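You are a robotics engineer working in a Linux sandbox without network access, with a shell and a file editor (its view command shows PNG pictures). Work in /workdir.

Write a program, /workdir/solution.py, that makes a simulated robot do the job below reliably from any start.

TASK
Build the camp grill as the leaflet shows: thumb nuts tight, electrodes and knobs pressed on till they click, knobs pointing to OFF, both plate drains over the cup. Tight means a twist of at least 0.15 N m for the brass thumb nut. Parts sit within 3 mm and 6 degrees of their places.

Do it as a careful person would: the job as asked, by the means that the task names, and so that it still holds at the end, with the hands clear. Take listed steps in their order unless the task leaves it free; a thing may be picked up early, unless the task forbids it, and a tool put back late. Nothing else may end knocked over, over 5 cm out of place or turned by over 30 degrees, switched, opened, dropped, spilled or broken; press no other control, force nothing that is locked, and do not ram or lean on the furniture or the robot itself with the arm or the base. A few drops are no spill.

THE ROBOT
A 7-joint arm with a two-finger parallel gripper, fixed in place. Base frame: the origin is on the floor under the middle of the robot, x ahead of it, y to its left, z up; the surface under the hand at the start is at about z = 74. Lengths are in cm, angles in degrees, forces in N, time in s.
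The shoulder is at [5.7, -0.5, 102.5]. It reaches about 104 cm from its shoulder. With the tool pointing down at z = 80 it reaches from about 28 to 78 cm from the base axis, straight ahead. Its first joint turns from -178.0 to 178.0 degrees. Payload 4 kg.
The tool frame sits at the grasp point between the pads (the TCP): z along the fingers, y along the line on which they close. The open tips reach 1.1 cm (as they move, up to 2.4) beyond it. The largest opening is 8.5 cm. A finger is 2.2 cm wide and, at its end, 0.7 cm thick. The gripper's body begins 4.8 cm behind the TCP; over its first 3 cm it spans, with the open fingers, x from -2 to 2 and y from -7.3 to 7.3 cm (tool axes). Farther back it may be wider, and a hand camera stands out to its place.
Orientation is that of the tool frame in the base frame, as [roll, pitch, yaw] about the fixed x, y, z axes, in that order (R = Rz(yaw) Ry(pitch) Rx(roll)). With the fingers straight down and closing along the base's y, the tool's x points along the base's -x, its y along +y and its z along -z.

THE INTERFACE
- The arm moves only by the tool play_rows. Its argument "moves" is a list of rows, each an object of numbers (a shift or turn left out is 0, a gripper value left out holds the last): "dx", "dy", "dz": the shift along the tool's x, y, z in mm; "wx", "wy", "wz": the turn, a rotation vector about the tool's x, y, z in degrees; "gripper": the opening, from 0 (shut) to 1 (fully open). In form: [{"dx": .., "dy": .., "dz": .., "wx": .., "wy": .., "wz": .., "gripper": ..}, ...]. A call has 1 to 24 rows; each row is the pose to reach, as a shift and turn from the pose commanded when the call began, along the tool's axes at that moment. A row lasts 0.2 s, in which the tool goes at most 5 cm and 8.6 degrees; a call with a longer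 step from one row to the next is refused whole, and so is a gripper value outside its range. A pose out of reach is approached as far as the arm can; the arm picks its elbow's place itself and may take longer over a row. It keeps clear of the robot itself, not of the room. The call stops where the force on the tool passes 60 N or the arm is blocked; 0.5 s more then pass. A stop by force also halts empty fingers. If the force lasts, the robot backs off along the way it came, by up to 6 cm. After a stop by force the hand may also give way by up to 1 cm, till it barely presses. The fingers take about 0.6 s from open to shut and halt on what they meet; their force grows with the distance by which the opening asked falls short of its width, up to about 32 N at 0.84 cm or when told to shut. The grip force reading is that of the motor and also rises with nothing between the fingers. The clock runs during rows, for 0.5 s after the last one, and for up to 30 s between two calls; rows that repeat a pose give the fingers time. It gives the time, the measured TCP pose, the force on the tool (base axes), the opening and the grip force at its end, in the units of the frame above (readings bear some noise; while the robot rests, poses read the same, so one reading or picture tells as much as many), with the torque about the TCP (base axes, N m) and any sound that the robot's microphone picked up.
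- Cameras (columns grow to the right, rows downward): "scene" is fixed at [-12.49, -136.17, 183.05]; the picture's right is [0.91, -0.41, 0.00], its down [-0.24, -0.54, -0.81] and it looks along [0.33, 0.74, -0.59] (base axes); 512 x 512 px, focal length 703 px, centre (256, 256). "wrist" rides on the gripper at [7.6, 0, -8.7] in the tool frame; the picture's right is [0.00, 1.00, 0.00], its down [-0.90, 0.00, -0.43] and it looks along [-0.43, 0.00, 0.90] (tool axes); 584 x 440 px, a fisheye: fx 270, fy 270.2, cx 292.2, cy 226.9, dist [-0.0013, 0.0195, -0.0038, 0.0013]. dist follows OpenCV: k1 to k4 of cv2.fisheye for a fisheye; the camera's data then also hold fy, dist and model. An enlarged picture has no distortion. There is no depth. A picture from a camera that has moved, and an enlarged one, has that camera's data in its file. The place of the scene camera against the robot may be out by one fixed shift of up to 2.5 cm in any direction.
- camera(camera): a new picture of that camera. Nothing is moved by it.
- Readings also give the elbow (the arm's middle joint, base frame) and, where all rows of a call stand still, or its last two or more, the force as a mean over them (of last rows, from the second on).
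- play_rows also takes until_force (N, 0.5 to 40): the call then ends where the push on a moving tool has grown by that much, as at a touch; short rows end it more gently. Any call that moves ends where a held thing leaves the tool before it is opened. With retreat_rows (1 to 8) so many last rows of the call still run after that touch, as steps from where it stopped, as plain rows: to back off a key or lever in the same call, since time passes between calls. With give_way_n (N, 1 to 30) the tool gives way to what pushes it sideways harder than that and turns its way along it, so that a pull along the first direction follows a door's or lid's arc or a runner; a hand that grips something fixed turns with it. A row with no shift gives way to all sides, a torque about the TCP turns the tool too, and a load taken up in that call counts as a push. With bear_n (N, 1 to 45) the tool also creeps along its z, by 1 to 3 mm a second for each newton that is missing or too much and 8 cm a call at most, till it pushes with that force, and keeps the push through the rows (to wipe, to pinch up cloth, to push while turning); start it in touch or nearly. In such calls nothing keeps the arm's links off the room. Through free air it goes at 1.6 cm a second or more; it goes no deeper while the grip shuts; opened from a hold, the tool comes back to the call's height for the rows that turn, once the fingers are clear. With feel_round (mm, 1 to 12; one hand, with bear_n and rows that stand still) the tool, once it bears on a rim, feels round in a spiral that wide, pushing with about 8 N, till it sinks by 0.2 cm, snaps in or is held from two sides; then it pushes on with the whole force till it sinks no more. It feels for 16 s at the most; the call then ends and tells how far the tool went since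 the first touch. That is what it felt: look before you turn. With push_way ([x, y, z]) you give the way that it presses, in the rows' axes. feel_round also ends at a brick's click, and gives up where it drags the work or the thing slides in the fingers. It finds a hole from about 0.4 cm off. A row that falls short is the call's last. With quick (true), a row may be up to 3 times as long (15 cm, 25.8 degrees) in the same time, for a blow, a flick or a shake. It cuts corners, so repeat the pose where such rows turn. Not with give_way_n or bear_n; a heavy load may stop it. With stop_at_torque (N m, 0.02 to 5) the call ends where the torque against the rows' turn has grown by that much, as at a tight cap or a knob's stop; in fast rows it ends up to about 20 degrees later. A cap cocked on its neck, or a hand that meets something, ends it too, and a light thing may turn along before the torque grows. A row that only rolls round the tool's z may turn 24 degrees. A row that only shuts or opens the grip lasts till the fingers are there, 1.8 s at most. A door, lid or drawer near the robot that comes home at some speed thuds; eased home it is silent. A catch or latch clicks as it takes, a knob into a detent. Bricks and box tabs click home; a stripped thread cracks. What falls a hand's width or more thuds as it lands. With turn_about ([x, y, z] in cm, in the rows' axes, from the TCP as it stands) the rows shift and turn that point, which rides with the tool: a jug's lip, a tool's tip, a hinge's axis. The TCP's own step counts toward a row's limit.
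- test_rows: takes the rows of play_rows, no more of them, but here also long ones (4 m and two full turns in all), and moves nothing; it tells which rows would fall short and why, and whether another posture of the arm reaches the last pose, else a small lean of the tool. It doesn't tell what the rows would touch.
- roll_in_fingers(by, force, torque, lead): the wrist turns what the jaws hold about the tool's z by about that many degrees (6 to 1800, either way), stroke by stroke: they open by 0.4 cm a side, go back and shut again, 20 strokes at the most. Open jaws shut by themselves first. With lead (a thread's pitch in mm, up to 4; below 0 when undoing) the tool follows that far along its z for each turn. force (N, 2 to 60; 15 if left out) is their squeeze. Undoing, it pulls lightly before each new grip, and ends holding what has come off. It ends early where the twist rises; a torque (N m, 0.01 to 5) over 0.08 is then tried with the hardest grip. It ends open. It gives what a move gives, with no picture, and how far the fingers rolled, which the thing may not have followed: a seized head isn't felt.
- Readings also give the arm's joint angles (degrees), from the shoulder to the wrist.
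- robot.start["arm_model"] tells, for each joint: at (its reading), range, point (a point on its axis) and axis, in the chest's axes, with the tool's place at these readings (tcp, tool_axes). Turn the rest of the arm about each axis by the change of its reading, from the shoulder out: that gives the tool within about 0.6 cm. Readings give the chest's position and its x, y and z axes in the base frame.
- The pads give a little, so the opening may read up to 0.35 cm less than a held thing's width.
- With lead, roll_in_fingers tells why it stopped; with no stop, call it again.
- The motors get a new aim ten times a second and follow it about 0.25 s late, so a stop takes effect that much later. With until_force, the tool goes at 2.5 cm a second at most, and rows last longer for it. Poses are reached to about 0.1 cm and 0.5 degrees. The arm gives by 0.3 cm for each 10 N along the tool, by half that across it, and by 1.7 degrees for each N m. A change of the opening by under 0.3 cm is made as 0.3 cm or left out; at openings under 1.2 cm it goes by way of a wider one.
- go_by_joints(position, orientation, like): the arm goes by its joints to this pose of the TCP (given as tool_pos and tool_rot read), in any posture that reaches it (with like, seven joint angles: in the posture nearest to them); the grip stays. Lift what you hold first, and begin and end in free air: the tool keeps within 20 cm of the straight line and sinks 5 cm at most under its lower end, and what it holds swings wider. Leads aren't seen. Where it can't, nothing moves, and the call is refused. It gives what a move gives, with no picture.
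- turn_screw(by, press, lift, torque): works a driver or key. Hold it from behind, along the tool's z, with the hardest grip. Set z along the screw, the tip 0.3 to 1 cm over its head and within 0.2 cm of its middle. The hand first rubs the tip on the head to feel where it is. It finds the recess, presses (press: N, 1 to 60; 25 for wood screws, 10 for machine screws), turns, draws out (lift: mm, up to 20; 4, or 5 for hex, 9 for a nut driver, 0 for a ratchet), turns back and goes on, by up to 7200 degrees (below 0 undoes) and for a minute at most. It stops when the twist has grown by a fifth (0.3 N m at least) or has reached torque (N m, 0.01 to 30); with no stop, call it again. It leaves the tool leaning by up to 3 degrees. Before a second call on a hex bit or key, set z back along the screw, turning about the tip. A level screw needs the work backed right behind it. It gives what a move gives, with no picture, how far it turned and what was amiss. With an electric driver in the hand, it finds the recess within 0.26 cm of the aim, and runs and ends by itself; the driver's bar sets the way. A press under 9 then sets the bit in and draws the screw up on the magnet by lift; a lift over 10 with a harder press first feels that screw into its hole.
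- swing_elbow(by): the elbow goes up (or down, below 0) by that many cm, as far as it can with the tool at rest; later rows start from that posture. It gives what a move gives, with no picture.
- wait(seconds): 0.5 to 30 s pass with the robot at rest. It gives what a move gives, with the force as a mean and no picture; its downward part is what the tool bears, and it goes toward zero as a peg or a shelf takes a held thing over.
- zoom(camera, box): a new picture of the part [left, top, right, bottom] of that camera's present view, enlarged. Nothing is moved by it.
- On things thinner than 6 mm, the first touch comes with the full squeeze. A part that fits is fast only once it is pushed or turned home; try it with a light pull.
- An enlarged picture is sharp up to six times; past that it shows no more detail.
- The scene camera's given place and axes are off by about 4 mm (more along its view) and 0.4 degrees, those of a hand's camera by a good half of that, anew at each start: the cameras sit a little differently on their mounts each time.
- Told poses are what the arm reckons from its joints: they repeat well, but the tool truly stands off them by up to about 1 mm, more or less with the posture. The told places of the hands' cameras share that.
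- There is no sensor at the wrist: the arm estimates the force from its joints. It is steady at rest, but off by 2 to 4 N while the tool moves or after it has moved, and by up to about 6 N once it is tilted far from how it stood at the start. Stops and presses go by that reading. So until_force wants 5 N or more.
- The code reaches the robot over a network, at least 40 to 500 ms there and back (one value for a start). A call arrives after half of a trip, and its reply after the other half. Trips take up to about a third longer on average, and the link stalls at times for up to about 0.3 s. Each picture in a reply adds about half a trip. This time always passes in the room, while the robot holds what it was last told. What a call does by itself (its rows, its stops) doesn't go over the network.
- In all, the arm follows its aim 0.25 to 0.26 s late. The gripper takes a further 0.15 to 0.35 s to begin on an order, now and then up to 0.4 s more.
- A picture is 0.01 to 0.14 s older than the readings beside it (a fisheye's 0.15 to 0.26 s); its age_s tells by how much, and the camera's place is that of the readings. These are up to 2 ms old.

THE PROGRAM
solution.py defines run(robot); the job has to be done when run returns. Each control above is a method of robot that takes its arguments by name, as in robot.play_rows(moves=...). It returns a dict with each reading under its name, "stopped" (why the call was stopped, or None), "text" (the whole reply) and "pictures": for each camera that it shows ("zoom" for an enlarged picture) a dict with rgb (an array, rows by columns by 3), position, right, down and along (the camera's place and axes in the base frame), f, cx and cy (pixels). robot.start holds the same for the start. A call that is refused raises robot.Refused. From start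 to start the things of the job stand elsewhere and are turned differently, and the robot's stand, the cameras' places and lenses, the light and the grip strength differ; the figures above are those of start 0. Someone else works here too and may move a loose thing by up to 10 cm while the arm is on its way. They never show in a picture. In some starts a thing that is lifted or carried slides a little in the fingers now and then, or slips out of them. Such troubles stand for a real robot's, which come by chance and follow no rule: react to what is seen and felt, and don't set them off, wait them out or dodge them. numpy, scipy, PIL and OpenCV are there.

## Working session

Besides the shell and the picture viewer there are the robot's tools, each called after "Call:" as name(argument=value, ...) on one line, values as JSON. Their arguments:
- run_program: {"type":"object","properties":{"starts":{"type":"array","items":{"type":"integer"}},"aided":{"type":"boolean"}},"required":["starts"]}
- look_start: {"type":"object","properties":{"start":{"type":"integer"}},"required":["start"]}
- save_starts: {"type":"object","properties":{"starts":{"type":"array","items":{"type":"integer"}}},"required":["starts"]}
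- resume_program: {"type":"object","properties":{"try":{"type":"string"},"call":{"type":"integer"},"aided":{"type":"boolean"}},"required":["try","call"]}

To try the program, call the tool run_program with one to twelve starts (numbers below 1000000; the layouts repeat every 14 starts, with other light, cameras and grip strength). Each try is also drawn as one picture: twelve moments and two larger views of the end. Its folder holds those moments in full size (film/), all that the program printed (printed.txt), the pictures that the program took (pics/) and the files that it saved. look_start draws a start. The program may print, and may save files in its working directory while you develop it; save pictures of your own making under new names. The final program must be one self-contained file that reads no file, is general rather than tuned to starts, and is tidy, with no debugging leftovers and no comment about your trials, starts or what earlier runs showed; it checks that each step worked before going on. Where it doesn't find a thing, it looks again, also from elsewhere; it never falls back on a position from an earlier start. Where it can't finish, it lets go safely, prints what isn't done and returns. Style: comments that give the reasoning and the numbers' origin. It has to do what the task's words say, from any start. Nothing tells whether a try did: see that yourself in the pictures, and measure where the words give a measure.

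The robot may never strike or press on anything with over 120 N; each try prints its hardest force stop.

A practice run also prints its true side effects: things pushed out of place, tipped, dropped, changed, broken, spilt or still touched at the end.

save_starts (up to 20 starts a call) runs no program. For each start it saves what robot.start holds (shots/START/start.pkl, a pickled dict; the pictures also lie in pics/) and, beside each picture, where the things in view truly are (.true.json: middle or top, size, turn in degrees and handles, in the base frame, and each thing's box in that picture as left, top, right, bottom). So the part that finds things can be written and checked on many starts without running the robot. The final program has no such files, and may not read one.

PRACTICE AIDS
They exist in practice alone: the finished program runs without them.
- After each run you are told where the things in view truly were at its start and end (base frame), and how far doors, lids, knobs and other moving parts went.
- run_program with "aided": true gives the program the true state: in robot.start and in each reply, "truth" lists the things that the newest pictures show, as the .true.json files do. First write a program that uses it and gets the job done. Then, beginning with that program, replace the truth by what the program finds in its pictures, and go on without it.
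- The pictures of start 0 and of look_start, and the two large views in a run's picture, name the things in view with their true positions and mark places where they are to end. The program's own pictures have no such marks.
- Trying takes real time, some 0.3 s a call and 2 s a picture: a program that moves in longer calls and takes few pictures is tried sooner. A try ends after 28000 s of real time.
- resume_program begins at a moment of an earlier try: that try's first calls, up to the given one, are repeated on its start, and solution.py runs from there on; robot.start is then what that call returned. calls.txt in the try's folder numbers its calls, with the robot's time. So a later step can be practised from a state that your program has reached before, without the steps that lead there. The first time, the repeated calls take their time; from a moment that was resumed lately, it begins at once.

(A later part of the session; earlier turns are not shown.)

```bash
cd /workdir && sed -n 346,700p src/i_job.py; cat src/z_run.py
```

```text
            moves = plan(self.world, self.model, thing, goal)[1]
            if not moves:
                raise Trouble(f'the hand cannot get at the {thing.kind}')
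            self.move, thing.pose = moves[0], moves[0].start
            T = thing.pose @ self.move.grasp.pose
            if seen_from is not None and near(T, seen_from, 2, 20):
                break
            log('take', thing.kind, [GRASPS[thing.kind].index(m.grasp) for m in moves], self.model.polar(T), '->', self.model.polar(self.move.end @ self.move.grasp.pose))
            self.travel(self.hover(T, FULL_OPENING), FULL_OPENING)
            seen_from = T
            self.inspect(thing)
        self.close_on(thing, self.move.grasp)

    def draw(self, thing, path, opening, share):
        """Presses on a thing and draws it along by about a share of the hand's way; returns how far it may then be from its pose."""
        arm = self.arm
        self.travel(self.hover(path[0], opening, 4), opening)
        arm.touch(shifted(path[0], -EZ), 6, 0.3)
        start = arm.pose
        arm.drag(path)
        log('drawn', opening, self.model.polar(path[0]), (path[-1] - path[0])[:3, 3], rotvec(path[-1] @ inv(path[0])), 'got', (arm.pose - start)[:3, 3], rotvec(arm.pose @ inv(start)), brief(arm))
        thing.pose, thing.mishaps = between(thing.pose, arm.pose @ inv(start) @ thing.pose, share), thing.mishaps + 1
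        self.rise(4)
        return 1.5 + (1.05 - share) * np.linalg.norm((arm.pose - start)[:2, 3])

    def take_fallen(self, thing, goal):
        """Picks up a part that may lie any way; one that the hand cannot get round is first drawn into the open."""
        world, span = self.world, 1.5
        for _ in range(9 if thing.kind in GUARDS else 4):
            self.examine(thing, span)
            moves = plan(world, self.model, thing, goal)[1] or righting(world, self.model, thing)
            if moves:
                self.move, thing.pose = moves[0], moves[0].start
                T = thing.pose @ self.move.grasp.pose
                log('take fallen', thing.kind, type(self.move.grasp).__name__, self.move.grasp.width, self.model.polar(T), '->', self.model.polar(self.move.end @ self.move.grasp.pose), 'tilt', angle(self.move.end[:3, 2], EZ))
                return self.close_on(thing, self.move.grasp, -RUN_UP * T[:3, 2])
            path = tow(world, self.model, thing, goal)
            span = self.draw(thing, path, FULL_OPENING, 1.0) if path else self.draw(thing, shove(world, self.model, thing), 0.0, 0.5)
        raise Trouble(f'the hand cannot get at the {thing.kind}')

    def lift(self):
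        """Lifts the held part clear; returns False if it does not give to a light pull."""
        heavy = 'plate' in self.held.kind  # a plate weighs 5 N
        start = self.arm.aim
        if self.arm.touch(shifted(start, 1.5 * EZ), 14 if heavy else 8, 0.4) > 0.6:
            self.arm.touch(start)
            return False
        self.rise(1.5)
        if heavy:
            self.weigh_up(self.arm.look(self.held_points()))
            self.rise(0)
        return True

    # ---- bringing

    def held_points(self):
        return apply(self.arm.pose @ self.in_hand, self.held.shape.corners)

    def weigh_up(self, picture, deeper=0.015):
        """Measures how the held part sits in the fingers: it may have slid along the pads, or turned between them."""
        thing, arm = self.held, self.arm
        pinch = np.array([0, 0, tip(arm.holding) - 0.8])
        if 'plate' in thing.kind:
            # A plate sags till its wall, 1.55 cm of which is in the grip, has wedged the pads apart.
            sag = np.degrees(max(0, arm.width - arm.holding) / 1.45)
            side = np.sign(apply(self.in_hand, thing.shape.middle)[1])
            self.in_hand, self.sag = turned(self.in_hand, rot(EX, side * (sag - self.sag)), pinch), sag
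        # One picture tells depth only by size, to about 1 mm; the height at which the part was taken is better known.
        twist, lean = np.array(TWIST.get(thing.kind, (1, 3, 0.7))), np.hypot(*(self.move.start @ self.move.grasp.pose)[:2, 2])
        spreads = [0.2, 0.04, deeper + 0.1 * lean, *twist], [0.6, 0.08, 0.4, *3 * twist]
        T, shown = self.locate_widening(thing, arm.pose @ self.in_hand, [picture], [in_axes(arm.pose, np.diag(x)) for x in spreads],
                                        apply(arm.pose, pinch), 0.75 if thing.kind in GUARDS else 0.45)
        log('in hand', apply(inv(arm.pose) @ T @ inv(self.in_hand), pinch) - pinch, rotvec(inv(arm.pose) @ T @ inv(self.in_hand)), shown, self.sag)
        if shown > 0.25:
            self.in_hand = inv(arm.pose) @ T

    def tool_for(self, place, above=0.0):
        return shifted(place @ inv(self.in_hand), above * EZ)

    def let_go(self, aside=np.zeros(3)):
        arm, thing = self.arm, self.held
        thing.pose, self.held = arm.pose @ self.in_hand, None
        arm.grip(arm.width + self.move.grasp.gap - self.move.grasp.width)
        if aside.any():
            arm.go(shifted(arm.pose, aside), 0.2)
        self.rise(4)

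    def seat(self, place, base):
        """Lowers the held part into its place; where it lands on a rim, it measures again and tries a little to one side."""
        arm, kind = self.arm, self.held.kind
        (entry, proud), local = SEATING[kind], inv(base.pose) @ place
        # Right over its slot, a guard would hide the clips. It also comes in higher, as one of its ends may hang low.
        outward = (kind in GUARDS) * (0.7 * EZ + 2.5 * place[:3, 1] * np.sign(place[:2, 1] @ (place[:2, 3] - base.middle[:2])))
        clear = entry + 0.5 + outward[2]
        for attempt, nudge in enumerate(NUDGES):
            arm.touch(shifted(self.tool_for(place, entry + 0.8), outward), 8)
            picture = arm.look(around(np.r_[self.held_points(), apply(place, self.held.shape.corners)], 1.5))
            self.weigh_up(picture, 0.1 if attempt else 0.015)
            place = self.sight(base, local, picture)
            aim = place @ flat_pose(*nudge, 0)
            arm.go(self.tool_for(aim, clear), 0.2)
            log('aim', nudge, (arm.pose - self.tool_for(aim))[:3, 3], rotvec(arm.pose @ inv(self.tool_for(aim))))
            arm.clicked = False
            height = arm.touch(self.tool_for(aim, -0.5), 5, 0.25) - 0.5
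            borne = arm.reply['stopped'] and height > -0.35
            log('landed', height, (arm.pose - self.tool_for(aim))[:2, 3], brief(arm))
            # A small part is held right over its hole, so it stands the push with which the hand feels round for that.
            if kind in PEGS and proud < height < entry + 0.35:
                arm.play([arm.aim] * 2, bear_n=9, feel_round=3, push_way=(-arm.aim[2, :3]).tolist())
                log('felt', (arm.pose - self.tool_for(aim))[:3, 3], brief(arm), arm.reply['text'].splitlines()[-1])
                height = (arm.pose - self.tool_for(aim))[2, 3]
                aim = shifted(aim, (arm.pose - self.tool_for(aim))[:3, 3] * (1, 1, 0))
            if height < proud and (borne or base.kind == 'block'):
                return aim
            arm.go(shifted(arm.aim, (clear - height) * EZ), 0.2)
        raise Trouble(f'the {kind} does not go into its place')

    def press_home(self):
        """Presses ever harder till the catch is heard; push fits take up to 30 N."""
        arm = self.arm
        for force in (10, 15, 21, 30):
            if not arm.clicked:
                start = arm.aim
                if not arm.push(shifted(start, -1.6 * EZ), force, 0.12):
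                    arm.go(start, 0.1)
                log('press', force, brief(arm))
        return arm.clicked

    def screw_on(self):
        """Runs the nut down in half turns till it is tight."""
        arm, nut = self.arm, self.held
        nut.pose, self.held = arm.pose @ self.in_hand, None
        centred = pose(hand_down(heading(arm.pose[:3, 0])), nut.pose[:3, 3] + (tip(2.1) + 0.95) * EZ)
        rolled = total = 0.0

        def roll(by, lead=0.0, **options):
            # Faster than 11 degrees a row, the last joint lags and the elbow swings out to make up for it.
            nonlocal rolled
            turns = np.linspace(0, by, int(abs(by) / 11) + 2)[1:]
            rows = [arm.aim @ flat_pose(0, 0, lead * turn / 360, turn) for turn in turns]
            goal = centred @ flat_pose(0, 0, PITCH * total / 360, rolled + by)
            stopped = arm.play(rows + [goal] * 2 * (lead == 0), **options)['stopped']
            rolled += by + wrap(heading((inv(goal) @ arm.pose)[:3, 0]))
            return stopped

        def resists():
            # The twist reading is too rough for 0.15 N m. But the lobes wedge the pads apart only from 0.25 N m on,
            # even in a weak grip, and that shows plainly in the opening.
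            widths = [arm.width]
            while len(widths) < 4 or (len(widths) < 9 and np.ptp(widths[-4:]) > 0.04):
                roll(8, PITCH)
                widths.append(arm.width)
                log('probe', brief(arm))
                if widths[-1] > min(widths) + 0.1:
                    return True
            return False

        while total < 3600:  # the thread has six turns
            arm.grip(3.2)
            roll(-60 * round((rolled + 75) / 60))  # back by whole lobes
            arm.grip(0)
            before = rolled
            stopped = roll(180, PITCH, stop_at_torque=0.25)
            log('stroke', total + rolled - before, brief(arm), arm.reply['joint angles'][2], (arm.pose - centred)[:3, 3])
            if (stopped or total > 1700) and resists():
                log('tight', total + rolled - before)
                arm.grip(3.2)
                self.rise(4)
                return True
            total += rolled - before
            nut.pose[2, 3] = arm.pose[2, 3] - tip(2.1) - 0.95
        raise Trouble('the nut does not get tight')

    def bring(self):
        """Carries the held part to the end of its move and sets it down there, still holding it."""
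        arm, (_, _, place, base) = self.arm, self.move
        self.travel(self.hover(self.tool_for(place), arm.width, 4))
        if base is None:
            arm.touch(self.tool_for(place, 1.2))
            self.weigh_up(arm.look(around(self.held_points(), 0.8)))
            arm.go(self.tool_for(place, 1.0), 0.2)
            arm.touch(self.tool_for(place, -0.15), 5, 0.25)
        else:
            self.move = self.move._replace(end=self.seat(place, base))

    def sits(self, thing, local):
        """Checks by eye that a part that was let go has stayed in its place."""
        self.travel(self.hover(self.arm.pose, FULL_OPENING, 0), FULL_OPENING)
        pictures = self.pictures_of(thing)
        goal = self.sight(self.world.box, local, pictures[-1])
        spread = np.diag([0.2, 0.2, 0.25, 3, 3, 2])
        T, shown = self.locate_widening(thing, goal, pictures, [spread, 3 * spread])
        thing.pose = self.world.box.pose @ local @ inv(goal) @ T
        log('check', thing.kind, (inv(goal) @ T)[:3, 3], rotvec(inv(goal) @ T), shown)
        if shown < 0.22:
            raise Trouble(f'the {thing.kind} has not stayed in its place')
        # The black sheets are seen less exactly; but a guard that misses a clip is 2 cm high at that end, and a plate on its foot 0.8 cm.
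        risen = (apply(T, thing.shape.corners) - apply(goal, thing.shape.corners))[:, 2]
        if thing.kind in GUARDS:
            return near(goal, T, 1.1, 7) and abs(risen.mean()) < 0.55
        return near(goal, T, 0.6, 4) and risen.max() < 0.62 if 'plate' in thing.kind else near(goal, T, 0.33, 5)

    def fit_part(self, thing, place):
        """Brings a part to its place in the grill, in as many moves as that takes, and fastens it."""
        world = self.world
        for _ in range(8):
            goal = world.box.pose @ place
            (self.take_fallen if thing.fallen else self.take)(thing, goal)
            local = inv(world.box.pose) @ self.move.end
            # A part that is on its stud, socket or stem from an earlier try may be fast there already.
            fast = not self.lift()
            if not fast:
                self.bring()
            elif thing.kind not in PEGS or np.linalg.norm((thing.pose - goal)[:3, 3]) > 1.2:
                self.let_go()
                raise Trouble(f'the {thing.kind} is stuck')
            elif thing.kind == 'knob':  # it has left OFF, and its stem with it
                self.arm.go(self.tool_for(self.move.end), 0.1)
            end, base = self.move[2:]
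            if base is world.box and thing.kind == 'nut':
                done = self.screw_on()
            else:
                done = fast or base is world.box and (thing.kind not in PEGS or self.press_home())
                self.let_go(-RUN_UP * self.arm.pose[:3, 2] * (thing.fallen and base is None))
            thing.pose = shifted(end, (base.pose[2, 3] + BLOCK_TOP - end[2, 3]) * EZ) if base and base.kind == 'block' else end
            thing.fallen &= base is None
            if done and (thing.kind in ('nut', 'electrode') or self.sits(thing, local)):
                thing.placed = True
                return
        raise Trouble(f'the {thing.kind} will not stay in its place')

    # ---- the guards' rack

    def slide(self, rack, move):
        """Drags the rack over the table by a cheek, with the guards that stand in it."""
        self.move, rack.pose = move, move.start
        self.travel(self.hover(rack.pose @ move.grasp.pose, FULL_OPENING), FULL_OPENING)
        self.inspect(rack)
        self.rack_home = rack.pose if self.rack_home is None else self.rack_home
        start, back = rack.pose, -0.8 * rack.pose[:3, 1]  # the fingers come down short of the guard, which leans
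        self.close_on(rack, move.grasp, back)
        short = self.arm.touch(self.tool_for(move.end, 0.15), 15)
        log('slid', short, brief(self.arm))
        self.let_go(back)
        end, rack.pose = rack.pose, start
        self.world.shift(rack, flat_pose(*end[:2, 3], self.world.level, heading(end[:3, 0])))
        if short > 1.5:
            raise Trouble('the rack met something on its way')

    def return_rack(self):
        rack = self.target = self.world.all('rack')[0]
        for _ in range(4):
            self.slide(rack, way_home(self.world, self.model, rack, self.rack_home))
            self.inspect(rack)
            if any(near(rack.pose @ T, self.rack_home, 2, 10) for T in HALF_TURNS):
                return
        raise Trouble('the rack does not get back to its place')

    # ---- the steps, and what to do when one goes wrong

    def free_hand(self):
        """Returns a held part to where it was taken from, or else lowers it onto what is below; then backs off."""
        arm = self.arm
        if arm.holding and self.held:
            try:
                self.move = self.move._replace(end=self.move.start, base=None)
                self.lift()
                self.bring()
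            except self.mishaps:
                if arm.holding:
                    arm.touch(shifted(arm.pose, (self.world.level - self.held_points()[:, 2].min()) * EZ))
        if self.held and arm.holding:
            self.let_go()
        elif self.held:
            self.held.pose = arm.pose @ self.in_hand
            if self.held.kind in KIT:
                self.world.lose(self.held)
            self.held = None
        arm.grip(max(arm.width + 0.9, 2.2))
        self.rise(HOVER)
        if abs(arm.reply['joint angles'][2]) > 50 or self.model.ease(arm.pose) < 0:
            self.rise(TABLE + 30 - arm.pose[2, 3])
            self.stand_by()

    def persist(self, kinds, action, *arguments):
        """Carries out an action on parts of these kinds; after a mishap it frees the hand, looks again and starts afresh."""
        world = self.world
        for tries_left in reversed(range(TRIES)):
            for kind in kinds:
                self.muster(kind)
            self.target, doubt = None, world.doubt(world.box)
            try:
                return action(*arguments)
            except self.mishaps:
                log('TROUBLE', sys.exc_info()[1], brief(self.arm))
                if not tries_left:
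                    raise
                self.attempt(self.free_hand)
                if self.target:
                    self.target.fallen, self.target.mishaps = True, self.target.mishaps + 1
                if world.doubt(world.box) > doubt:
                    self.attempt(self.find_box)

    def fill_one(self, places):
        """Fits a part to one of these places, and strikes that off."""
        world = self.world
        pairs = pair_up(world, self.model, places)
        # A guard can only be drawn out straight up, so a rack beyond that reach is slid nearer.
        if any(cost >= 99 and thing in world.racked() for cost, thing, _ in pairs) and not any(thing.fallen for _, thing, _ in pairs):
            rack = world.all('rack')[0]
            self.slide(rack, nearer_place(world, self.model, rack, world.racked()))
            pairs = pair_up(world, self.model, places)

        def rank(pair):
            # A fallen part may be in the way. Else the easiest goes first and makes room for its neighbour; but only the first plate
            # has both side walls free, and the long guard is best carried while the others are not yet up.
            cost, thing, _ = pair
            return not thing.fallen, cost >= 99, thing.kind != 'back guard', -cost if 'plate' in thing.kind else cost

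        _, self.target, i = min(pairs, key=rank)
        self.fit_part(self.target, places[i][1])
        del places[i]


def run(robot):
    job, open_places = Job(robot), {step: list(places) for step, places in STEPS.items()}
    try:
        job.survey()
        for places in open_places.values():
            while places:
                job.persist(dict(places), job.fill_one, places)
        if job.rack_home is not None:
            job.persist((), job.return_rack)
        job.rise(12)
        print('The grill is built.')
    except Exception as trouble:  # whatever it is, the hand has to be made safe
        print(f'Stopped, as {trouble}. Not done:', '; '.join(step for step, places in open_places.items() if places) or 'rack put back')
        if job.world:
            job.attempt(job.free_hand)
```

```bash
cd /workdir && cat src/c_arm.py && cat src/e_world.py
```

```text
# ---------------------------------------------------------------- the arm

class Trouble(Exception):
    """A step did not work out; the caller may look again and retry."""


class Kinematics:
    """The arm as two links in an upright plane with the elbow up, used to plan only poses that it can take."""

    def __init__(self, start):
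        model = start['arm_model']
        chest = pose(np.array(start['chest axes']).T, start['chest position'])
        points, axes = apply(chest, model['point']), unit(np.array(model['axis']) @ chest[:3, :3].T)
        self.limits = np.array(model['range'])
        self.column = points[0] * [1, 1, 0]
        self.shoulder = self.column + points[1, 2] * EZ
        self.upper, self.fore = abs((points[3] - points[1]) @ axes[2]), abs((points[5] - points[3]) @ axes[4])
        self.hand = abs((apply(chest, model['tcp']) - points[5]) @ axes[6])

    def polar(self, T):
        """A tool pose as bearing, radius and height about the first joint, lean (2) and the camera's heading.

        Straight lines in these numbers go round the robot and never cross the last joint's end stop.
        """
        bearing = heading(T[:3, 3] - self.column)
        R = rot(EZ, -bearing) @ T[:3, :3]
        lean = align(-EZ, R[:, 2])
        radius = np.linalg.norm((T[:3, 3] - self.column)[:2])
        return np.array([bearing, radius, T[2, 3], *rotvec(lean)[:2], heading(lean.T @ R[:, 0])])

    def from_polar(self, v):
        lean = Rotation.from_rotvec([v[3], v[4], 0], degrees=True).as_matrix()
        return pose(rot(EZ, v[0]) @ lean @ hand_down(v[5]), self.column + v[1] * towards(v[0]) + v[2] * EZ)

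    def joints(self, T):
        """The joint angles for a tool pose, or None where the wrist is out of the links' reach."""
        wrist = T[:3, 3] - self.hand * T[:3, 2] - self.shoulder
        span = np.linalg.norm(wrist)
        if not abs(self.upper - self.fore) < span < self.upper + self.fore:
            return None
        elbow = np.degrees(np.arccos((span ** 2 - self.upper ** 2 - self.fore ** 2) / (2 * self.upper * self.fore)))
        shoulder = angle(wrist, EZ) - np.degrees(np.arccos((span ** 2 + self.upper ** 2 - self.fore ** 2) / (2 * self.upper * span)))
        R = (rot(EZ, heading(wrist)) @ rot(EY, shoulder + elbow)).T @ T[:3, :3]
        return np.array([heading(wrist), shoulder, 0, elbow, -heading(R[:, 2]), angle(R[:, 2], EZ), heading(R[2])])

    def ease(self, T):
        """How many degrees the tightest joint has left; the elbow should also stay bent by 15 degrees, and ahead of the shoulder."""
        joints = self.joints(T)
        if joints is None:
            return -99.0
        turn = self.polar(T)[5]
        joints[6] = turn + wrap(joints[6] - turn)
        # The arm may hold its elbow out sideways, which takes up some of the last joint's range.
        return min(np.min([joints - self.limits[:, 0], self.limits[:, 1] - joints] - 8 * np.eye(7)[6]),
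                   joints[1], joints[3] - 15, 100 - abs(joints[4]), 176 - abs(turn))


class Arm:
    """Moves and pictures in terms of the pads' true pose, which is the told one times a fixed offset."""

    def __init__(self, robot):
        self.robot = robot
        self.model = Kinematics(robot.start)
        self.offset, self.mount = np.eye(4), np.eye(4)
        self.holding = 0.0  # the width of what is held
        self.clicked = False
        self.read(robot.start)
        self.lens = Picture(robot.start['pictures']['wrist'])
        self.camera = inv(self.told) @ self.lens.told

    def read(self, reply, aim=None):
        self.reply = reply
        self.told = pose(Rotation.from_euler('xyz', reply['tool_rot'], degrees=True).as_matrix(), reply['tool_pos'])
        self.width = reply['grip_width']
        self.clicked |= any(line.startswith('heard') and ('snap' in line or 'click' in line) for line in reply['text'].splitlines())
        # Rows count from the pose last commanded, which differs from the one read while something pushes on the hand.
        self.aim = self.pose if aim is None else aim

    @property
    def pose(self):
        return self.told @ self.offset

    def play(self, poses, opening=None, **options):
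        moves = []
        for T in poses:
            step = self.offset @ inv(self.aim) @ T @ inv(self.offset)
            moves.append(dict(zip(('dx', 'dy', 'dz', 'wx', 'wy', 'wz'), np.r_[10 * step[:3, 3], rotvec(step)].round(4).tolist())))
            if opening is not None:
                moves[-1]['gripper'] = float(np.clip(opening / FULL_OPENING, 0, 1))
        reply = self.robot.play_rows(moves=moves, **options)
        self.read(reply, None if reply['stopped'] or 'out of reach' in reply['text'] or 'bear_n' in options else poses[-1])
        if self.holding and ('left the tool' in reply['text'] or self.width < 0.4 * self.holding):
            self.holding = 0.0
            raise Trouble('it slipped out of the fingers')
        return reply

    def follow(self, path, speed=1.0, opening=None, strict=True):
        """Goes through free air along finely spaced poses, gathering and losing speed over three rows."""
        # A row may be 5 cm and 8.6 degrees long; a tenth is kept in hand for the arm's own errors.
        rows = np.cumsum([0] + [max(np.linalg.norm((b - a)[:3, 3]) / 4.5, np.linalg.norm(rotvec(inv(a) @ b)) / 7.6) / speed + 1e-6
                                for a, b in zip(path, path[1:])])
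        cuts = np.linspace(0, rows[-1], int(rows[-1] // 17) + 2)
        for start, end in zip(cuts, cuts[1:]):
            count = next(n for n in range(1, 99) if sum(min(1, (i + 1) / 3, (n - i) / 3) for i in range(n)) >= end - start)
            steps = np.cumsum([min(1, (i + 1) / 3, (count - i) / 3) for i in range(count)])
            places = np.interp(start + steps / steps[-1] * (end - start), rows, np.arange(len(path)))
            poses = [between(path[int(x)], path[min(int(x) + 1, len(path) - 1)], x % 1) for x in places]
            reply = self.play(poses + poses[-1:] * int(end == rows[-1]), opening)
            if reply['stopped'] or (strict and 'out of reach' in reply['text']):
                raise Trouble(f"the arm was stopped on its way: {reply['stopped'] or 'out of reach'}")
        # The joints stick and slip by some 0.4 mm about the command, anew in each move, so only a share of a small error lasts.
        self.aim = between(self.aim, self.pose, 0.4 if near(self.aim, self.pose, 0.25, 1) else 1)

    def go(self, T, speed=1.0, strict=True):
        self.follow([between(self.aim, T, t) for t in np.linspace(0, 1, 25)], speed, strict=strict)

    def push(self, T, force, pace):
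        """Goes straight on, by `pace` cm a row, till the push has grown by `force`."""
        start = self.aim
        count = int(np.clip(max(np.linalg.norm((T - start)[:3, 3]) / pace, np.linalg.norm(rotvec(inv(start) @ T)) / 6) + 1, 1, 23))
        stopped = self.play([between(start, T, (i + 1) / count) for i in range(count)], until_force=force)['stopped']
        if stopped:  # the command then lies on the line, as far along as the tool got
            way = (T - start)[:3, 3]
            self.aim = between(start, T, (self.pose - start)[:3, 3] @ way / (way @ way + 1e-4))
        return stopped

    def touch(self, T, force=6.0, pace=0.45):
        """Goes straight on till something is in the way; returns by how many cm it fell short.

        The force reading wanders by 4 N, so a stop counts only if a second push gets no further.
        """
        way, short = unit((T - self.pose)[:3, 3]), np.inf
        while True:
            stopped = self.push(T, force, pace)
            before, short = short, float((T - self.pose)[:3, 3] @ way)
            if not stopped or short < 0.12 or before - short < 0.12:
                return short
            pace = min(pace, 0.2)

    def drag(self, path):
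        """Bears down with 7 N and draws the hand along a level path; sideways it gives way well before the box would slide, at 15 N."""
        path, places = [shifted(T, (self.aim - path[0])[:3, 3]) for T in path], np.linspace(0, len(path) - 1.001, 21)
        self.play(path[:1] * 2 + [between(*path[int(x):int(x) + 2], x % 1) for x in places],
                  bear_n=7, give_way_n=9, push_way=(-self.aim[2, :3]).tolist())

    def grip(self, opening):
        self.holding = 0.0
        self.play([self.aim], opening)

    def raise_elbow(self):
        """The arm lets its elbow drift sideways as the hand rolls; upright, it has the reach that was planned for."""
        if abs(self.reply['joint angles'][2]) > 25:
            self.read(self.robot.swing_elbow(by=30))

    def reset(self, T):
        """Goes to a pose by the joints, which brings the elbow back into the upright plane."""
        told = T @ inv(self.offset)
        self.read(self.robot.go_by_joints(position=told[:3, 3].tolist(), like=self.model.joints(told).tolist(),
                                          orientation=Rotation.from_matrix(told[:3, :3]).as_euler('xyz', degrees=True).tolist()))

    def look(self, points=None):
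        """A wrist picture, enlarged round these points if there are any."""
        if points is None:
            data = self.robot.camera(camera='wrist')['pictures']['wrist']
        else:
            self.lens.told, self.lens.mount = self.told @ self.camera, self.mount
            pixels, size = self.lens.pixel(points), np.array(self.lens.rgb.shape[1::-1])
            low, high = (np.clip(x, 0.12 * size, 0.88 * size) for x in (pixels.min(0), pixels.max(0)))
            half = np.maximum((high - low) / 2 + 6, size / 12)  # more than six times shows no more detail
            box = np.r_[np.maximum((low + high) / 2 - half, 0), np.minimum((low + high) / 2 + half, size)]
            data = self.robot.zoom(camera='wrist', box=box.tolist())['pictures']['zoom']
        picture = Picture(data, self.mount)
        picture.blockers = [(hand_shape(round(self.width, 1)), self.pose, 0.08)]
        return picture


# ---------------------------------------------------------------- what stands where, and what the hand may touch

def cloud(shape, spacing):
    """Points all over a shape, from the lines between the corners of each solid."""
    points = []
    for solid in shape.solids:
        corners = solid.corners[::1 + len(solid.corners) // 40]
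        shares = np.linspace(0, 1, int(2 * solid.radius / spacing) + 2)[:, None, None, None]
        points.append((corners[:, None] * shares + corners[None] * (1 - shares)).reshape(-1, 3))
    points = np.concatenate(points)
    cells, first = np.unique(np.floor(points / spacing), axis=0, return_index=True)
    return np.r_[points[first], shape.corners]


@functools.lru_cache(64)
def finger_cloud(opening):
    return cloud(Shape(hand_shape(opening).solids[1:], (), 5.0), 0.45)


@functools.lru_cache(16)
def thing_cloud(kind):
    return cloud(SHAPES[kind], 1.5)


WRIST_CLOUD = cloud(WRIST, 1.5)


class Relief:
    """The height of everything on the table, as maps in which the things are grown sideways by a few margins."""
    CELL, LOW, SIZE = 0.2, np.array([-60.0, -120.0]), (950, 1200)
    MARGINS = (0.8, 0.4, 0.0)

    def __init__(self, things, edge):
        self.level = level = edge[2, 3]
        heights = np.full(self.SIZE, level, np.float32)
        # In front of the table there is open air, but for the robot's stand, whose corners are 22 cm from its middle.
        air = apply(edge, [(-68, 0, 0), (68, 0, 0), (68, -45, 0), (-68, -45, 0)])
        cv2.fillConvexPoly(heights, np.int32(self.cells(air)[:, ::-1]), level - 20)
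        cv2.circle(heights, self.cells(np.zeros(2))[::-1].tolist(), round(28 / self.CELL), level, -1)
        for thing in things:
            for solid in thing.shape.solids:
                cells = (apply(thing.pose, solid.corners)[:, :2] - self.LOW) / self.CELL
                (i0, j0), (i1, j1) = np.clip([cells.min(0), cells.max(0) + 2], 0, self.SIZE).astype(int)
                normals = solid.planes[:, :3] @ thing.pose[:3, :3].T
                room = (normals @ thing.pose[:3, 3] - solid.planes[:, 3] + 0.03
                        - (self.LOW + self.CELL * np.mgrid[i0:i1, j0:j1].transpose(1, 2, 0)) @ normals[:, :2].T)
                slope = np.where(np.abs(normals[:, 2]) < 1e-4, 1e-4, normals[:, 2])
                top, bottom = (room / slope)[..., slope > 0].min(-1), (room / slope)[..., slope < 0].max(-1)
                heights[i0:i1, j0:j1] = np.maximum(heights[i0:i1, j0:j1], np.where(top > bottom, top, 0))
        self.maps = {margin: cv2.dilate(heights, cv2.getStructuringElement(cv2.MORPH_ELLIPSE, (2 * round(margin / self.CELL) + 1,) * 2))
                     for margin in (*self.MARGINS, 1.6)}

    def cells(self, points):
        return np.clip(np.rint((points[..., :2] - self.LOW) / self.CELL), 0, np.subtract(self.SIZE, 1)).astype(int)

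    def under(self, points, margin):
        cells = self.cells(points)
        return self.maps[margin][cells[..., 0], cells[..., 1]]

    def above(self, points, margin):
        """How far the lowest of these points is above what lies under it."""
        return float((points[:, 2] - self.under(points, margin)).min(initial=99))

    def room(self, T, opening):
        """The margin that the fingers have round them at this pose, or None where the hand would touch."""
        wrist = apply(T, WRIST_CLOUD)
        # The low wooden stands, up to 2 cm high, may be missing from the maps.
        if self.above(wrist[wrist[:, 2] < self.level + 2], 0.8) > 5 and self.above(wrist, 0.8) > 0.2:
            fingers = apply(T, finger_cloud(round(opening, 1)))
            return next((margin for margin in self.MARGINS if self.above(fingers, margin) > -0.02), None)


# What is on the table besides the box, the large things first: they are found most surely, and hide the others.
KIT = {'leaflet': 1, 'flat plate': 1, 'ribbed plate': 1, 'back guard': 1, 'side guard': 2, 'tent': 2, 'knob': 2, 'burner': 2, 'cup': 1,
       'block': 1, 'nut': 2, 'electrode': 2, 'cradle': 1}
GUARDS = ('back guard', 'side guard')
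# Under these scores, about a third of what the thing itself gets, a find is taken for clutter.
LIKELY = collections.defaultdict(lambda: 0.18, {'full rack': 0.06, 'side guard': 0.25, 'back guard': 0.25, 'knob': 0.1, 'cup': 0.08, 'nut': 0.12,
                                                'electrode': 0.12, 'cradle': 0.016})


class World:
    def __init__(self, box, wood, overview):
        self.box, self.level, self.wood = box, box.pose[2, 3], wood
        self.things = [box]
        self.misses = []  # places where a part was thought to be and was not
        self.lost = {}  # for each kind, where one of it was last known to be
        self.table = overview.table(box.middle)
        overview.keep_to(self.table)
        self.bare, self.plain = overview.bare_places()
        # The middle of the table's edge on the robot's side, with y inward.
        near_side = min((self.table + np.roll(self.table, 1, axis=0)) / 2, key=np.linalg.norm)
        self.edge = flat_pose(*near_side, self.level, heading(self.table.mean(0) - near_side) - 90)
        self.edge = fit(SHAPES['table edge'], self.edge, overview.pictures, in_axes(self.edge, [(0, 0.4, 0, 0, 0, 0), (0, 0, 0, 0, 0, 0.4)]))[0]

    def all(self, kind):
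        return [thing for thing in self.things if thing.kind == kind]

    def loose(self, kinds):
        return [thing for thing in self.things if thing.kind in kinds and not thing.placed]

    def lacks(self, kind):
        return KIT[kind] - len(self.all(kind))

    def doubt(self, thing):
        return sum(np.linalg.norm(thing.middle - miss) < 1.5 for miss in self.misses)

    def lose(self, thing):
        self.things.remove(thing)
        self.lost[thing.kind] = thing.middle

    def racked(self):
        return [guard for guard in self.loose(GUARDS) for rack in self.all('rack')
                if angle(guard.pose[:3, 2], EZ) < 10 and np.linalg.norm((guard.pose - rack.pose)[:3, 3]) < 5]

    def riders(self, base):
        return self.racked() if base.kind == 'rack' else [thing for thing in self.things if thing.placed and base is self.box]

    def assembly(self, base):
        """The box with all that is fitted to it, as one thing; in the end little of the box itself is left to see."""
        whole = Thing(base.kind, base.pose)
        whole.parts = self.riders(base) + [base]
        if whole.parts[1:]:
            whole.shape = Shape([Solid(apply(inv(base.pose) @ part.pose, solid.rings), solid.drawn)
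                                 for part in whole.parts for solid in part.shape.solids], (), 0.25)
        return whole

    def shift(self, base, T):
        """Moves the box with what is fitted to it, or the rack with its guards."""
        for thing in self.riders(base) + [base]:
            thing.pose = T @ inv(base.pose) @ thing.pose

    def on_table(self, points, margin):
        """Which points lie over the table, were it larger by a margin."""
        sides = self.table[[1, 3]] - self.table[0]
        return (np.abs((points[..., :2] - self.table.mean(0)) @ unit(sides).T) < np.linalg.norm(sides, axis=1) / 2 + margin).all(-1)

    def relief(self, *without):
        return Relief([thing for thing in self.things if thing not in without], self.edge)

    def take_stock(self, overview):
        """Adds to the list those of the missing things that an overview shows."""
        overview.keep_to(self.table)
        for thing in self.things:
            if thing.kind not in ('rack', 'cradle'):
                overview.remove(thing)
        for kind in filter(self.lacks, KIT):
            look = 'plate' if 'plate' in kind else 'full rack' if kind == 'back guard' and self.lacks('side guard') == 2 else kind
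            found = recognise(overview, look, (2 if look == 'plate' else self.lacks(kind)) + bool(self.misses))
            for score, thing in sorted(((score * 0.6 ** self.doubt(thing), thing) for score, thing in found), key=lambda x: -x[0]):
                log('found', thing.kind, thing.pose[:2, 3], heading(thing.pose[:3, 0]), score)
                if score > LIKELY[look] and self.lacks(kind if look == 'full rack' else thing.kind):
                    overview.remove(thing)
                    if look == 'full rack':
                        self.things = [t for t in self.things if t.kind != 'rack'] + [Thing(part, thing.pose @ T) for part, T in IN_RACK]
                    else:
                        self.things.append(thing)


def lowered(path, relief, points, load):
    """The same way, no higher than need be, lest a slip end in a long fall. 4 cm still clears any loose part that is not on the maps."""
    heights = np.array([T[2, 3] for T in path])
    spare = [0] + [min(relief.above(apply(T, points), 1.6) - 1.7, apply(T, load)[:, 2].min() - relief.level - 4) for T in path[1:-1]] + [0]
    steps = np.arange(len(path))
    needed = (heights - spare - 0.8 * np.abs(steps[:, None] - steps)).max(1)  # with ramps up to what is high
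    return [shifted(T, by * EZ) for T, by in zip(path, np.minimum(needed - heights, 0))]


def route(model, relief, start, goal, opening, load):
    """Finely spaced poses from start to goal: up, round the robot and down, as low and as direct as is clear.

    load holds the points of a carried thing in the tool frame.
    """
    a, b = model.polar(start), model.polar(goal)
    points = np.r_[WRIST_CLOUD, finger_cloud(round(opening, 1))[::6], load]
    # Near its ends the way may be as tight as the ends themselves are.
    ends = [(T, min(1.5, relief.above(apply(T, points), 1.6)) - 0.1) for T in (start, goal)]
    far = max(a[1], b[1])
    radii = [far] + [r for r in (far - 3, 64, 52, 42) if 40 < r < far]
    # Close to the robot the hand cannot go high, so the way may also have to slant outward.
    ways = itertools.product((0, 1.5, 3, 6, 10, 15, 22), radii, [0] + [r for r in (33, 40) if r > min(a[1], b[1])])
    for rise, radius, inner in sorted(ways, key=lambda x: x[0] + (far - x[1]) / 2 + x[2] / 10):
        tops = [np.r_[v[0], max(inner, min(v[1], radius)), max(a[2], b[2]) + rise, v[3:]] for v in (a, b)]
        for top in tops:
            top[3:5] *= 1 if radius > min(60, far - 1) else 0.4
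        stops = [a, *tops, b]
        path = [start] + [model.from_polar(u + (v - u) * t) for u, v in zip(stops, stops[1:])
                          for t in np.linspace(0, 1, int(np.abs((v - u) / [2, 1.5, 1.5, 3, 3, 6]).max()) + 2)[1:]]
        path = lowered(path, relief, points, load) if len(load) else path
        least = min(0, model.ease(start), model.ease(goal)) - 1
        if all(model.ease(T) > least and relief.above(apply(T, points), 1.6) >
               min([1.5] + [gap for end, gap in ends if np.linalg.norm((T - end)[:2, 3]) < 1]) for T in path):
            return path
    raise Trouble('there is no clear way')
```

```bash
cd /workdir && cat src/f_plans.py && cat tlast.py tsr.py build.py
```

```text
# ---------------------------------------------------------------- grasps, and the moves that take a thing to its place

class Grasp:
    """A tool pose in a thing's frame, on a part of it that is `width` across. `cost` ranks it among the others."""

    def __init__(self, point, camera_heading, lean, width, lowest, cost=0.0, rest=np.eye(4), final=True, roll=0.0, slack=0.9):
        # A lean turns the tool about the closing line, above 0 with the camera up. The pads' lowest corner comes down
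        # to `lowest`, and the stretch of the pads that lies at the point's height is centred on the point.
        R = hand_down(camera_heading) @ rot(EY, lean)
        end, ahead = tip(width), towards(camera_heading)
        outline = np.array([(-1.1, 0, end - PAD_LENGTH), (-1.1, 0, end), (1.1, 0, end), (1.1, 0, end - PAD_LENGTH)]) @ R.T
        outline = np.linspace(outline, np.roll(outline, -1, axis=0), 80).reshape(-1, 3)
        lift = lowest - outline[:, 2].min()
        along = outline[np.abs(outline[:, 2] + lift - point[2]) < 0.03] @ ahead
        place = np.array([point[0], point[1], lift]) - (along.min() + along.max()) / 2 * ahead
        self.pose = inv(rest) @ turned(pose(R, place), rot(ahead, roll), np.array(point))
        self.width, self.final, self.roll = width, final, abs(roll)
        self.gap = width + slack  # the opening on the way in and out
        self.cost = cost + abs(lean) / 10 + abs(roll) / 3


def plate_grasps(s):
    """A side wall is pinched down to the plate's floor, abreast of its weight. The inner one is free only for the first plate."""
    walls = [((-s * 7.4, 0.6, 1.9), 90, 0), ((s * 7.4, 0.6, 1.9), 90, 6)] + [((0, 9.35, 1.9), 0, 10)] * (s > 0)  # ribs run up to the back wall
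    return [Grasp(point, way + turn, lean, 0.35, 1.1, cost + abs(lean) / 10)
            for point, way, cost in walls for turn in (0, 180) for lean in (0, 10, -10, 20, 30)]


def guard_grasps():
    return [Grasp((-lean / 15, 0, 7.0), 0, lean, 0.3, 6.0, abs(lean) / 30, slack=1.9) for lean in (0, 15, -15, 30, 40)]


# Grasps that are not `final` cannot set the part into the grill; they serve to fetch it from afar or to turn it.
GRASPS = {
    'burner': [Grasp((0, y, 0), way, lean, 1.8, lowest, cost + (y < -1) * 2 + (way < 0) * 2, roll=roll) for y in (-0.9, -3) for way in (90, -90)
               for lean in (0, -12, 12, -25, 25) for roll, lowest, cost in ((0, -0.65, 0), (0, -0.4, 1), (-6, -0.4, 1), (6, -0.4, 1))],
    'nut': [Grasp((0, 0, 1.5), 0, 0, 2.15, 0.95)] + [Grasp((0, 0, 1.3), 0, lean, 2.15, 0.3, final=False) for lean in (-15, 15, 30, 42, 54)],
    # Lying, the electrode is taken from over its pin, so that the hand is still above it once it stands.
    'electrode': [Grasp((0, y, 0.65), -90 * np.sign(lean), lean, 1.3, 0.12, cost - abs(lean) / 10, LYING)
                  for lean, y, cost in ((-40, 1.2, 1), (-35, 1.25, 1.5), (50, 1.05, 1), (57, 1.05, 1.5))] +
                 [Grasp((0, 0.85, 0.65), way, lean, 1.3, 0.15, 0, LYING, False) for way in (90, -90) for lean in (0, -15, 15, 30, 42)] +
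                 [Grasp((0, 0, 1.0), 0, lean, 1.3, 0.3) for lean in (0, 12, 24)] +
                 [Grasp((0, 0.85, 0.65), way, 0, 1.3, 0.35, 0, LYING, False, roll) for way in (90, -90) for roll in (-10, 10)],
    'tent': [Grasp((0, y, 0.7), 90, lean, 4.82, lowest, abs(y) / 2 + cost, slack=slack) for y in (0, -1.6, 1.6) for lean in (0, -12, 15, 30)
             for lowest, slack, cost in ((0.15, 1.0, 0), (0.4, 0.6, 4))],
    'knob': [Grasp((0, -0.1, 2.3), way, lean, 1.14, 1.78, final=abs(lean) < 20) for way in (90, -90) for lean in (0, 15, 30)] +
            [Grasp((0, 0, 0.6), way, lean, 3.82, 0.15, 2, final=False) for way in range(0, 360, 45) for lean in (0, 20, 35, 48)],
    'cup': [Grasp((0, 0, 3.0), 90, lean, 5.6, 2.3) for lean in (0, 12)] +
           [Grasp((0, 0, 2.5), way, lean, width, 1.5, 1, final=False) for way, width in ((90, 5.6), (0, 3.8)) for lean in (0, 20, 35, 48)],
    'flat plate': plate_grasps(1), 'ribbed plate': plate_grasps(-1),
    'back guard': guard_grasps(), 'side guard': guard_grasps(),
    # First the rack's outer cheeks, with the pads' tips stopping short of the guard behind; then the inner ones, for when it is empty.
    'rack': [Grasp((x, y, 1.4), 90, lean, 1.6, 0.15) for x in (-4, 4) for lean, y in ((30, -5.15), (42, -5.3))] +
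            [Grasp((x, y, 1.5), 90, lean, 1.6, 0.8, final=False) for x in (-4, 4) for y in (-1.75, 1.75) for lean in (0, 15, 30, 42)],
}
# How many turns about its own z leave a thing the same.
TWINS = {'nut': 6, 'electrode': 24, 'tent': 2, 'cup': 2, 'back guard': 2, 'side guard': 2, 'rack': 2}
HOVER = 7.0
RUN_UP = 4.0  # the fingers come at a fallen part along their own length, from this far

# One pick and place. `base` is the box or the wooden block where the part ends up in one of them, and None on the table.
Move = collections.namedtuple('Move', 'grasp start end base')


def backed(tool):
    return shifted(tool, -RUN_UP * tool[:3, 2])


def effort(model, relief, tool, opening):
    """What it costs to have the hand at a pose, for being near things or near the joints' limits; infinite where it cannot be."""
    ease = min(model.ease(tool), model.ease(shifted(tool, HOVER * EZ)))
    room = relief.room(tool, opening) if ease > 0 else None
    return np.inf if room is None else 4 * (0.8 - room) + max(0, 25 - ease) / 6 + abs(model.polar(tool)[5]) / 300


def holds(model, relief, kind, place, final=False, fallen=False):
    """For each grasp that works on a thing at this place: its cost there, and the twin of the pose that goes with it."""
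    count, found = TWINS.get(kind, 1), {}
    # A guard has 4 degrees of play in its rack and its clips; leaning it by 3 lets the arm reach 2 cm further.
    place, leans = (upright(place), (0, -3, 3)) if kind in GUARDS and angle(place[:3, 2], EZ) < 8 else (place, (0,))
    twins = [(place @ pose(rot(EZ, 360 * k / count) @ rot(EX, lean)), abs(lean)) for k in range(count) for lean in leans]
    for index, grasp in enumerate(GRASPS[kind]):
        for T, extra in twins if grasp.final or not final else ():
            tool = T @ grasp.pose
            roll = abs(angle(tool[:3, 1], EZ) - 90)
            if tool[2, 2] < 0.1 and relief.room(backed(tool), grasp.gap) is not None if fallen else roll < grasp.roll + 7.5 and tool[2, 2] < -0.5:
                cost = grasp.cost / 2 + extra + effort(model, relief, tool, grasp.gap) + fallen * roll / 15
                if cost < found.get(index, (np.inf,))[0]:
                    found[index] = cost, T
    return found


def bare_spots(world, model, relief, thing):
    """Four places in easy reach with room for the fingers, preferably where the table was seen to be free of unlisted things."""
    reach, spots = np.linalg.norm((world.bare - model.column)[:, :2], axis=1), []
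    disc = np.concatenate([circle(0, 0, 0.1, r) for r in np.arange(0, min(thing.shape.radius, 3.5) + 3, 1.5)])
    for spot in world.bare[np.argsort(np.abs(reach - 56) + 0.15 * np.linalg.norm(world.bare - thing.middle, axis=1) + 10 * ~world.plain)]:
        if len(spots) < 4 and all(np.linalg.norm(spot - other) > 9 for other in spots) and relief.above(spot + disc, 1.6) > 0:
            spots.append(spot)
    return spots


def fits_in(relief, kind, T, margin=0.8):
    return relief.above(apply(T, thing_cloud(kind)), margin) > -0.2


def resting_places(world, model, relief, thing):
    """Where a thing may be set down on its way, to be taken afresh: on the table, or an electrode in the block."""
    rest = LYING if thing.kind == 'electrode' else flat_pose(0, 0, -thing.shape.corners[:, 2].min())
    spots = [] if thing.kind in GUARDS else bare_spots(world, model, relief, thing)
    places = [flat_pose(*spot, heading(spot - model.column) + yaw) @ rest for spot in spots for yaw in range(0, 360, 45)]
    # Slanting pads reach a little below the electrode's shoulder, so it is left to sink the last bit by itself.
    holes = [(stand.pose @ flat_pose(x, 0, BLOCK_TOP + 0.5), stand) for stand in world.all('block') for x in (-BLOCK_HOLE_X, BLOCK_HOLE_X)]
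    return [(T, None) for T in places if fits_in(relief, thing.kind, T, 1.6)] + \
        [(T, stand) for T, stand in holes if thing.kind == 'electrode' and relief.above(T[None, :3, 3], 0.4) > 0]


def plan(world, model, thing, goal):
    """The cheapest chain of moves that brings a thing to its goal, as (cost, moves); each move costs 6 by itself."""
    relief = world.relief(thing)
    here, there = holds(model, relief, thing.kind, thing.pose, fallen=thing.fallen), holds(model, relief, thing.kind, goal, True)

    def joined(so_far, taken, set_down, base):
        cost, i = min(((taken[i][0] + set_down[i][0] + 6, i) for i in taken if i in set_down), default=(np.inf, None))
        return so_far[0] + cost, [] if i is None else so_far[1] + [Move(GRASPS[thing.kind][i], taken[i][1], set_down[i][1], base)]

    def cheapest(chains):
        return min(chains, key=lambda chain: chain[0])

    best = joined((0, []), here, there, world.box)
    if best[0] > 13 and here and there:
        stops = [(holds(model, relief, thing.kind, T), base) for T, base in resting_places(world, model, relief, thing)]
        once = [joined((0, []), here, *stop) for stop in stops]
        twice = [cheapest(joined(chain, before[0], *stop) for chain, before in zip(once, stops)) for stop in stops]
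        best = cheapest([best] + [joined(chain, stop[0], there, world.box) for chain, stop in zip(once + twice, stops * 2)])
    return best if np.isfinite(best[0]) else (np.inf, [])


def pair_up(world, model, places):
    """Pairs the loose parts of a step with its open places, as (cost, part, index of the place); 99 stands for no way."""
    loose = world.loose(dict(places))
    costs = {(thing, i): min(99, plan(world, model, thing, world.box.pose @ T)[0])
             for thing in loose for i, (kind, T) in enumerate(places) if thing.kind == kind}
    pairings = [[(costs.get((thing, i), 999), thing, i) for i, thing in enumerate(order)] for order in itertools.permutations(loose, len(places))]
    return sorted(min(pairings, key=lambda pairs: sum(pair[0] for pair in pairs)), key=lambda pair: pair[0])


def nearer_place(world, model, rack, guards):
    """The shortest clear slide of the rack after which the hand reaches all of its guards, as a move."""
    relief = world.relief(rack, *guards)
    here = holds(model, relief, 'rack', rack.pose, True)
    points = np.concatenate([apply(thing.pose, thing_cloud(thing.kind)) for thing in [rack] + guards]) + 0.1 * EZ
    home = heading(model.column - rack.middle)
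    slides = itertools.product(range(6, 27, 2), range(-75, 76, 15), range(-45, 46, 15))
    for far, way, turn in sorted(slides, key=lambda x: x[0] + abs(x[2]) / 4 + abs(x[1]) / 50):
        T = shifted(turned(rack.pose, rot(EZ, turn), rack.middle), far * towards(home + way))
        if all(any(model.ease(shifted(T @ inv(rack.pose) @ upright(guard.pose) @ half @ grasp.pose, HOVER * EZ)) > 0
                   for grasp in GRASPS[guard.kind][:3] for half in HALF_TURNS) for guard in guards[::-1]) and \
                all(relief.above(apply(between(rack.pose, T, t) @ inv(rack.pose), points), 1.6) > 0 for t in np.linspace(0.3, 1, 8)):
            there = holds(model, relief, 'rack', T)
            for i in sorted(here, key=lambda i: here[i][0]):
                if i in there:
                    return Move(GRASPS['rack'][i], here[i][1], T @ inv(rack.pose) @ here[i][1], None)
    raise Trouble('the rack cannot be brought into reach')


def way_home(world, model, rack, home):
    """The slide that takes the empty rack furthest back to where it stood, now that the guards are up; after a mishap, the next best."""
    relief, slides = world.relief(rack), []
    for i, (cost, start) in holds(model, relief, 'rack', rack.pose).items():
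        grasp, end = GRASPS['rack'][i], min((home @ T for T in HALF_TURNS), key=lambda T: angle(T[:3, 0], start[:3, 0]))
        for share in (0.25, 0.5, 0.75, 1):
            cost = max(cost, effort(model, relief, between(start, end, share) @ grasp.pose, grasp.gap))
            slides += [(cost - 20 * share, Move(grasp, start, between(start, end, share), None))] if np.isfinite(cost) else []
    if not slides:
        raise Trouble('the hand cannot get at the rack')
    return sorted(slides, key=lambda slide: slide[0])[rack.mishaps % len(slides)][1]


# The leaflet's steps 2 to 9: the parts of each, with their poses in the box's frame.
STEPS = {
    'burners on their studs': [('burner', flat_pose(s * BURNER_X, STUD_Y - TAB_HOLE_Y, BURNER_Z)) for s in (-1, 1)],
    'thumb nuts tight': [('nut', flat_pose(s * BURNER_X, STUD_Y, BURNER_Z + 0.2)) for s in (-1, 1)],
    'electrodes clicked in': [('electrode', flat_pose(s * SOCKET_X, SOCKET_Y, SOCKET_TOP)) for s in (-1, 1)],
    'heat tents on their saddles': [('tent', flat_pose(s * BURNER_X, 0.11, SADDLE_TOP)) for s in (-1, 1)],
    'knobs clicked on at OFF': [('knob', flat_pose(s * STEM_X, STEM_Y, DECK_TOP + 0.53)) for s in (-1, 1)],
    'drip cup in its recess': [('cup', flat_pose(0, RECESS_Y, RECESS_FLOOR))],
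    'plates draining over the cup': [(kind, flat_pose(s * 7.7, 2.08, RIM_TOP - 0.8)) for kind, s in (('flat plate', -1), ('ribbed plate', 1))],
    'wind guards in their clips': [('back guard', flat_pose(0, BACK_SLOT_Y, CLIP_FLOOR))] +
                                  [('side guard', flat_pose(s * SIDE_SLOT_X, SIDE_SLOT_Y, CLIP_FLOOR, 90)) for s in (-1, 1)],
}
from tw import *
def records(run):
    f=open(f'runs/{run}/searches.pkl','rb'); out=[]
    while True:
        try: out.append(pickle.load(f))
        except EOFError: return out
def world_at(run,n):
    r=[r for r in records(run) if r[0]==n][-1]; L=int(run.split('start')[1])%14; W,m=world_L(L)
    W.things=[]
    for k,T,pl in r[5]:
        t=Thing(k,T); t.placed=pl; W.things.append(t)
    W.box=W.things[0]; W.level=r[6]; W.edge[2,3]=r[6]; W.table,W.bare,W.plain=r[8:11]
    th=Thing(r[1],r[12][0][1]); th.fallen=True; W.things.append(th)
    return W,m,th
# replay searches of a run: tsr.py run n1 n2 ...
from drops import *
import time
def stream(f):
    with open(f,'rb') as h:
        while True:
            try: yield pickle.load(h)
            except EOFError: return
def scene(rec):
    n,kind,middle,span,a,things,level,wood,table,bare,plain,pics,res,truth=rec
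    w=World.__new__(World); w.level=level; w.wood=wood; w.table=table; w.bare=bare; w.plain=plain; w.misses=[]; w.lost={}
    w.things=[]
    for k,T,placed in things: t=Thing(k,T); t.placed=placed; w.things.append(t)
    w.box=w.things[0]
    return w,[unpack(p) for p in pics]
def record(run,n): return next(r for r in stream(f'/workdir/runs/{run}/searches.pkl') if r[0]==n)
if __name__=='__main__':
    want=[int(x) for x in sys.argv[2:]]
    for rec in stream(f'/workdir/runs/{sys.argv[1]}/searches.pkl'):
        n,kind,middle,span,a=rec[:5]
        if not want: print(n,kind,span,[round(s,2) for s,_ in rec[12][:2]],end='; '); continue
        if n not in want: continue
        w,pics=scene(rec); t0=time.time(); f=search(kind,pics,w,middle,span,*a)
        print(n,kind,span,'%.0fs'%(time.time()-t0),'truth',[(np.round(t['centre'],1).tolist(),t.get('tilt')) for t in rec[13] if kind.split()[0] in t['name']])
        for s,t in f[:6]: print('   %.2f'%s,t.middle.round(1),round(angle(t.pose[:3,2],EZ)))
import sys,glob,re
src=''.join(open(f).read() for f in sorted(glob.glob('/workdir/src/[a-z]_*.py')))
if sys.argv[1]=='dev':
    src+=open('/workdir/probe_part.py').read()+f'CFG={sys.argv[2] if sys.argv[2:] else {}}\n'
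else:
    src=re.sub(r'^ *log\(.*\n','',src,flags=re.M)
compile(src,'solution.py','exec'); open('/workdir/solution.py','w').write(src); print(len(src.splitlines()),'lines')
```

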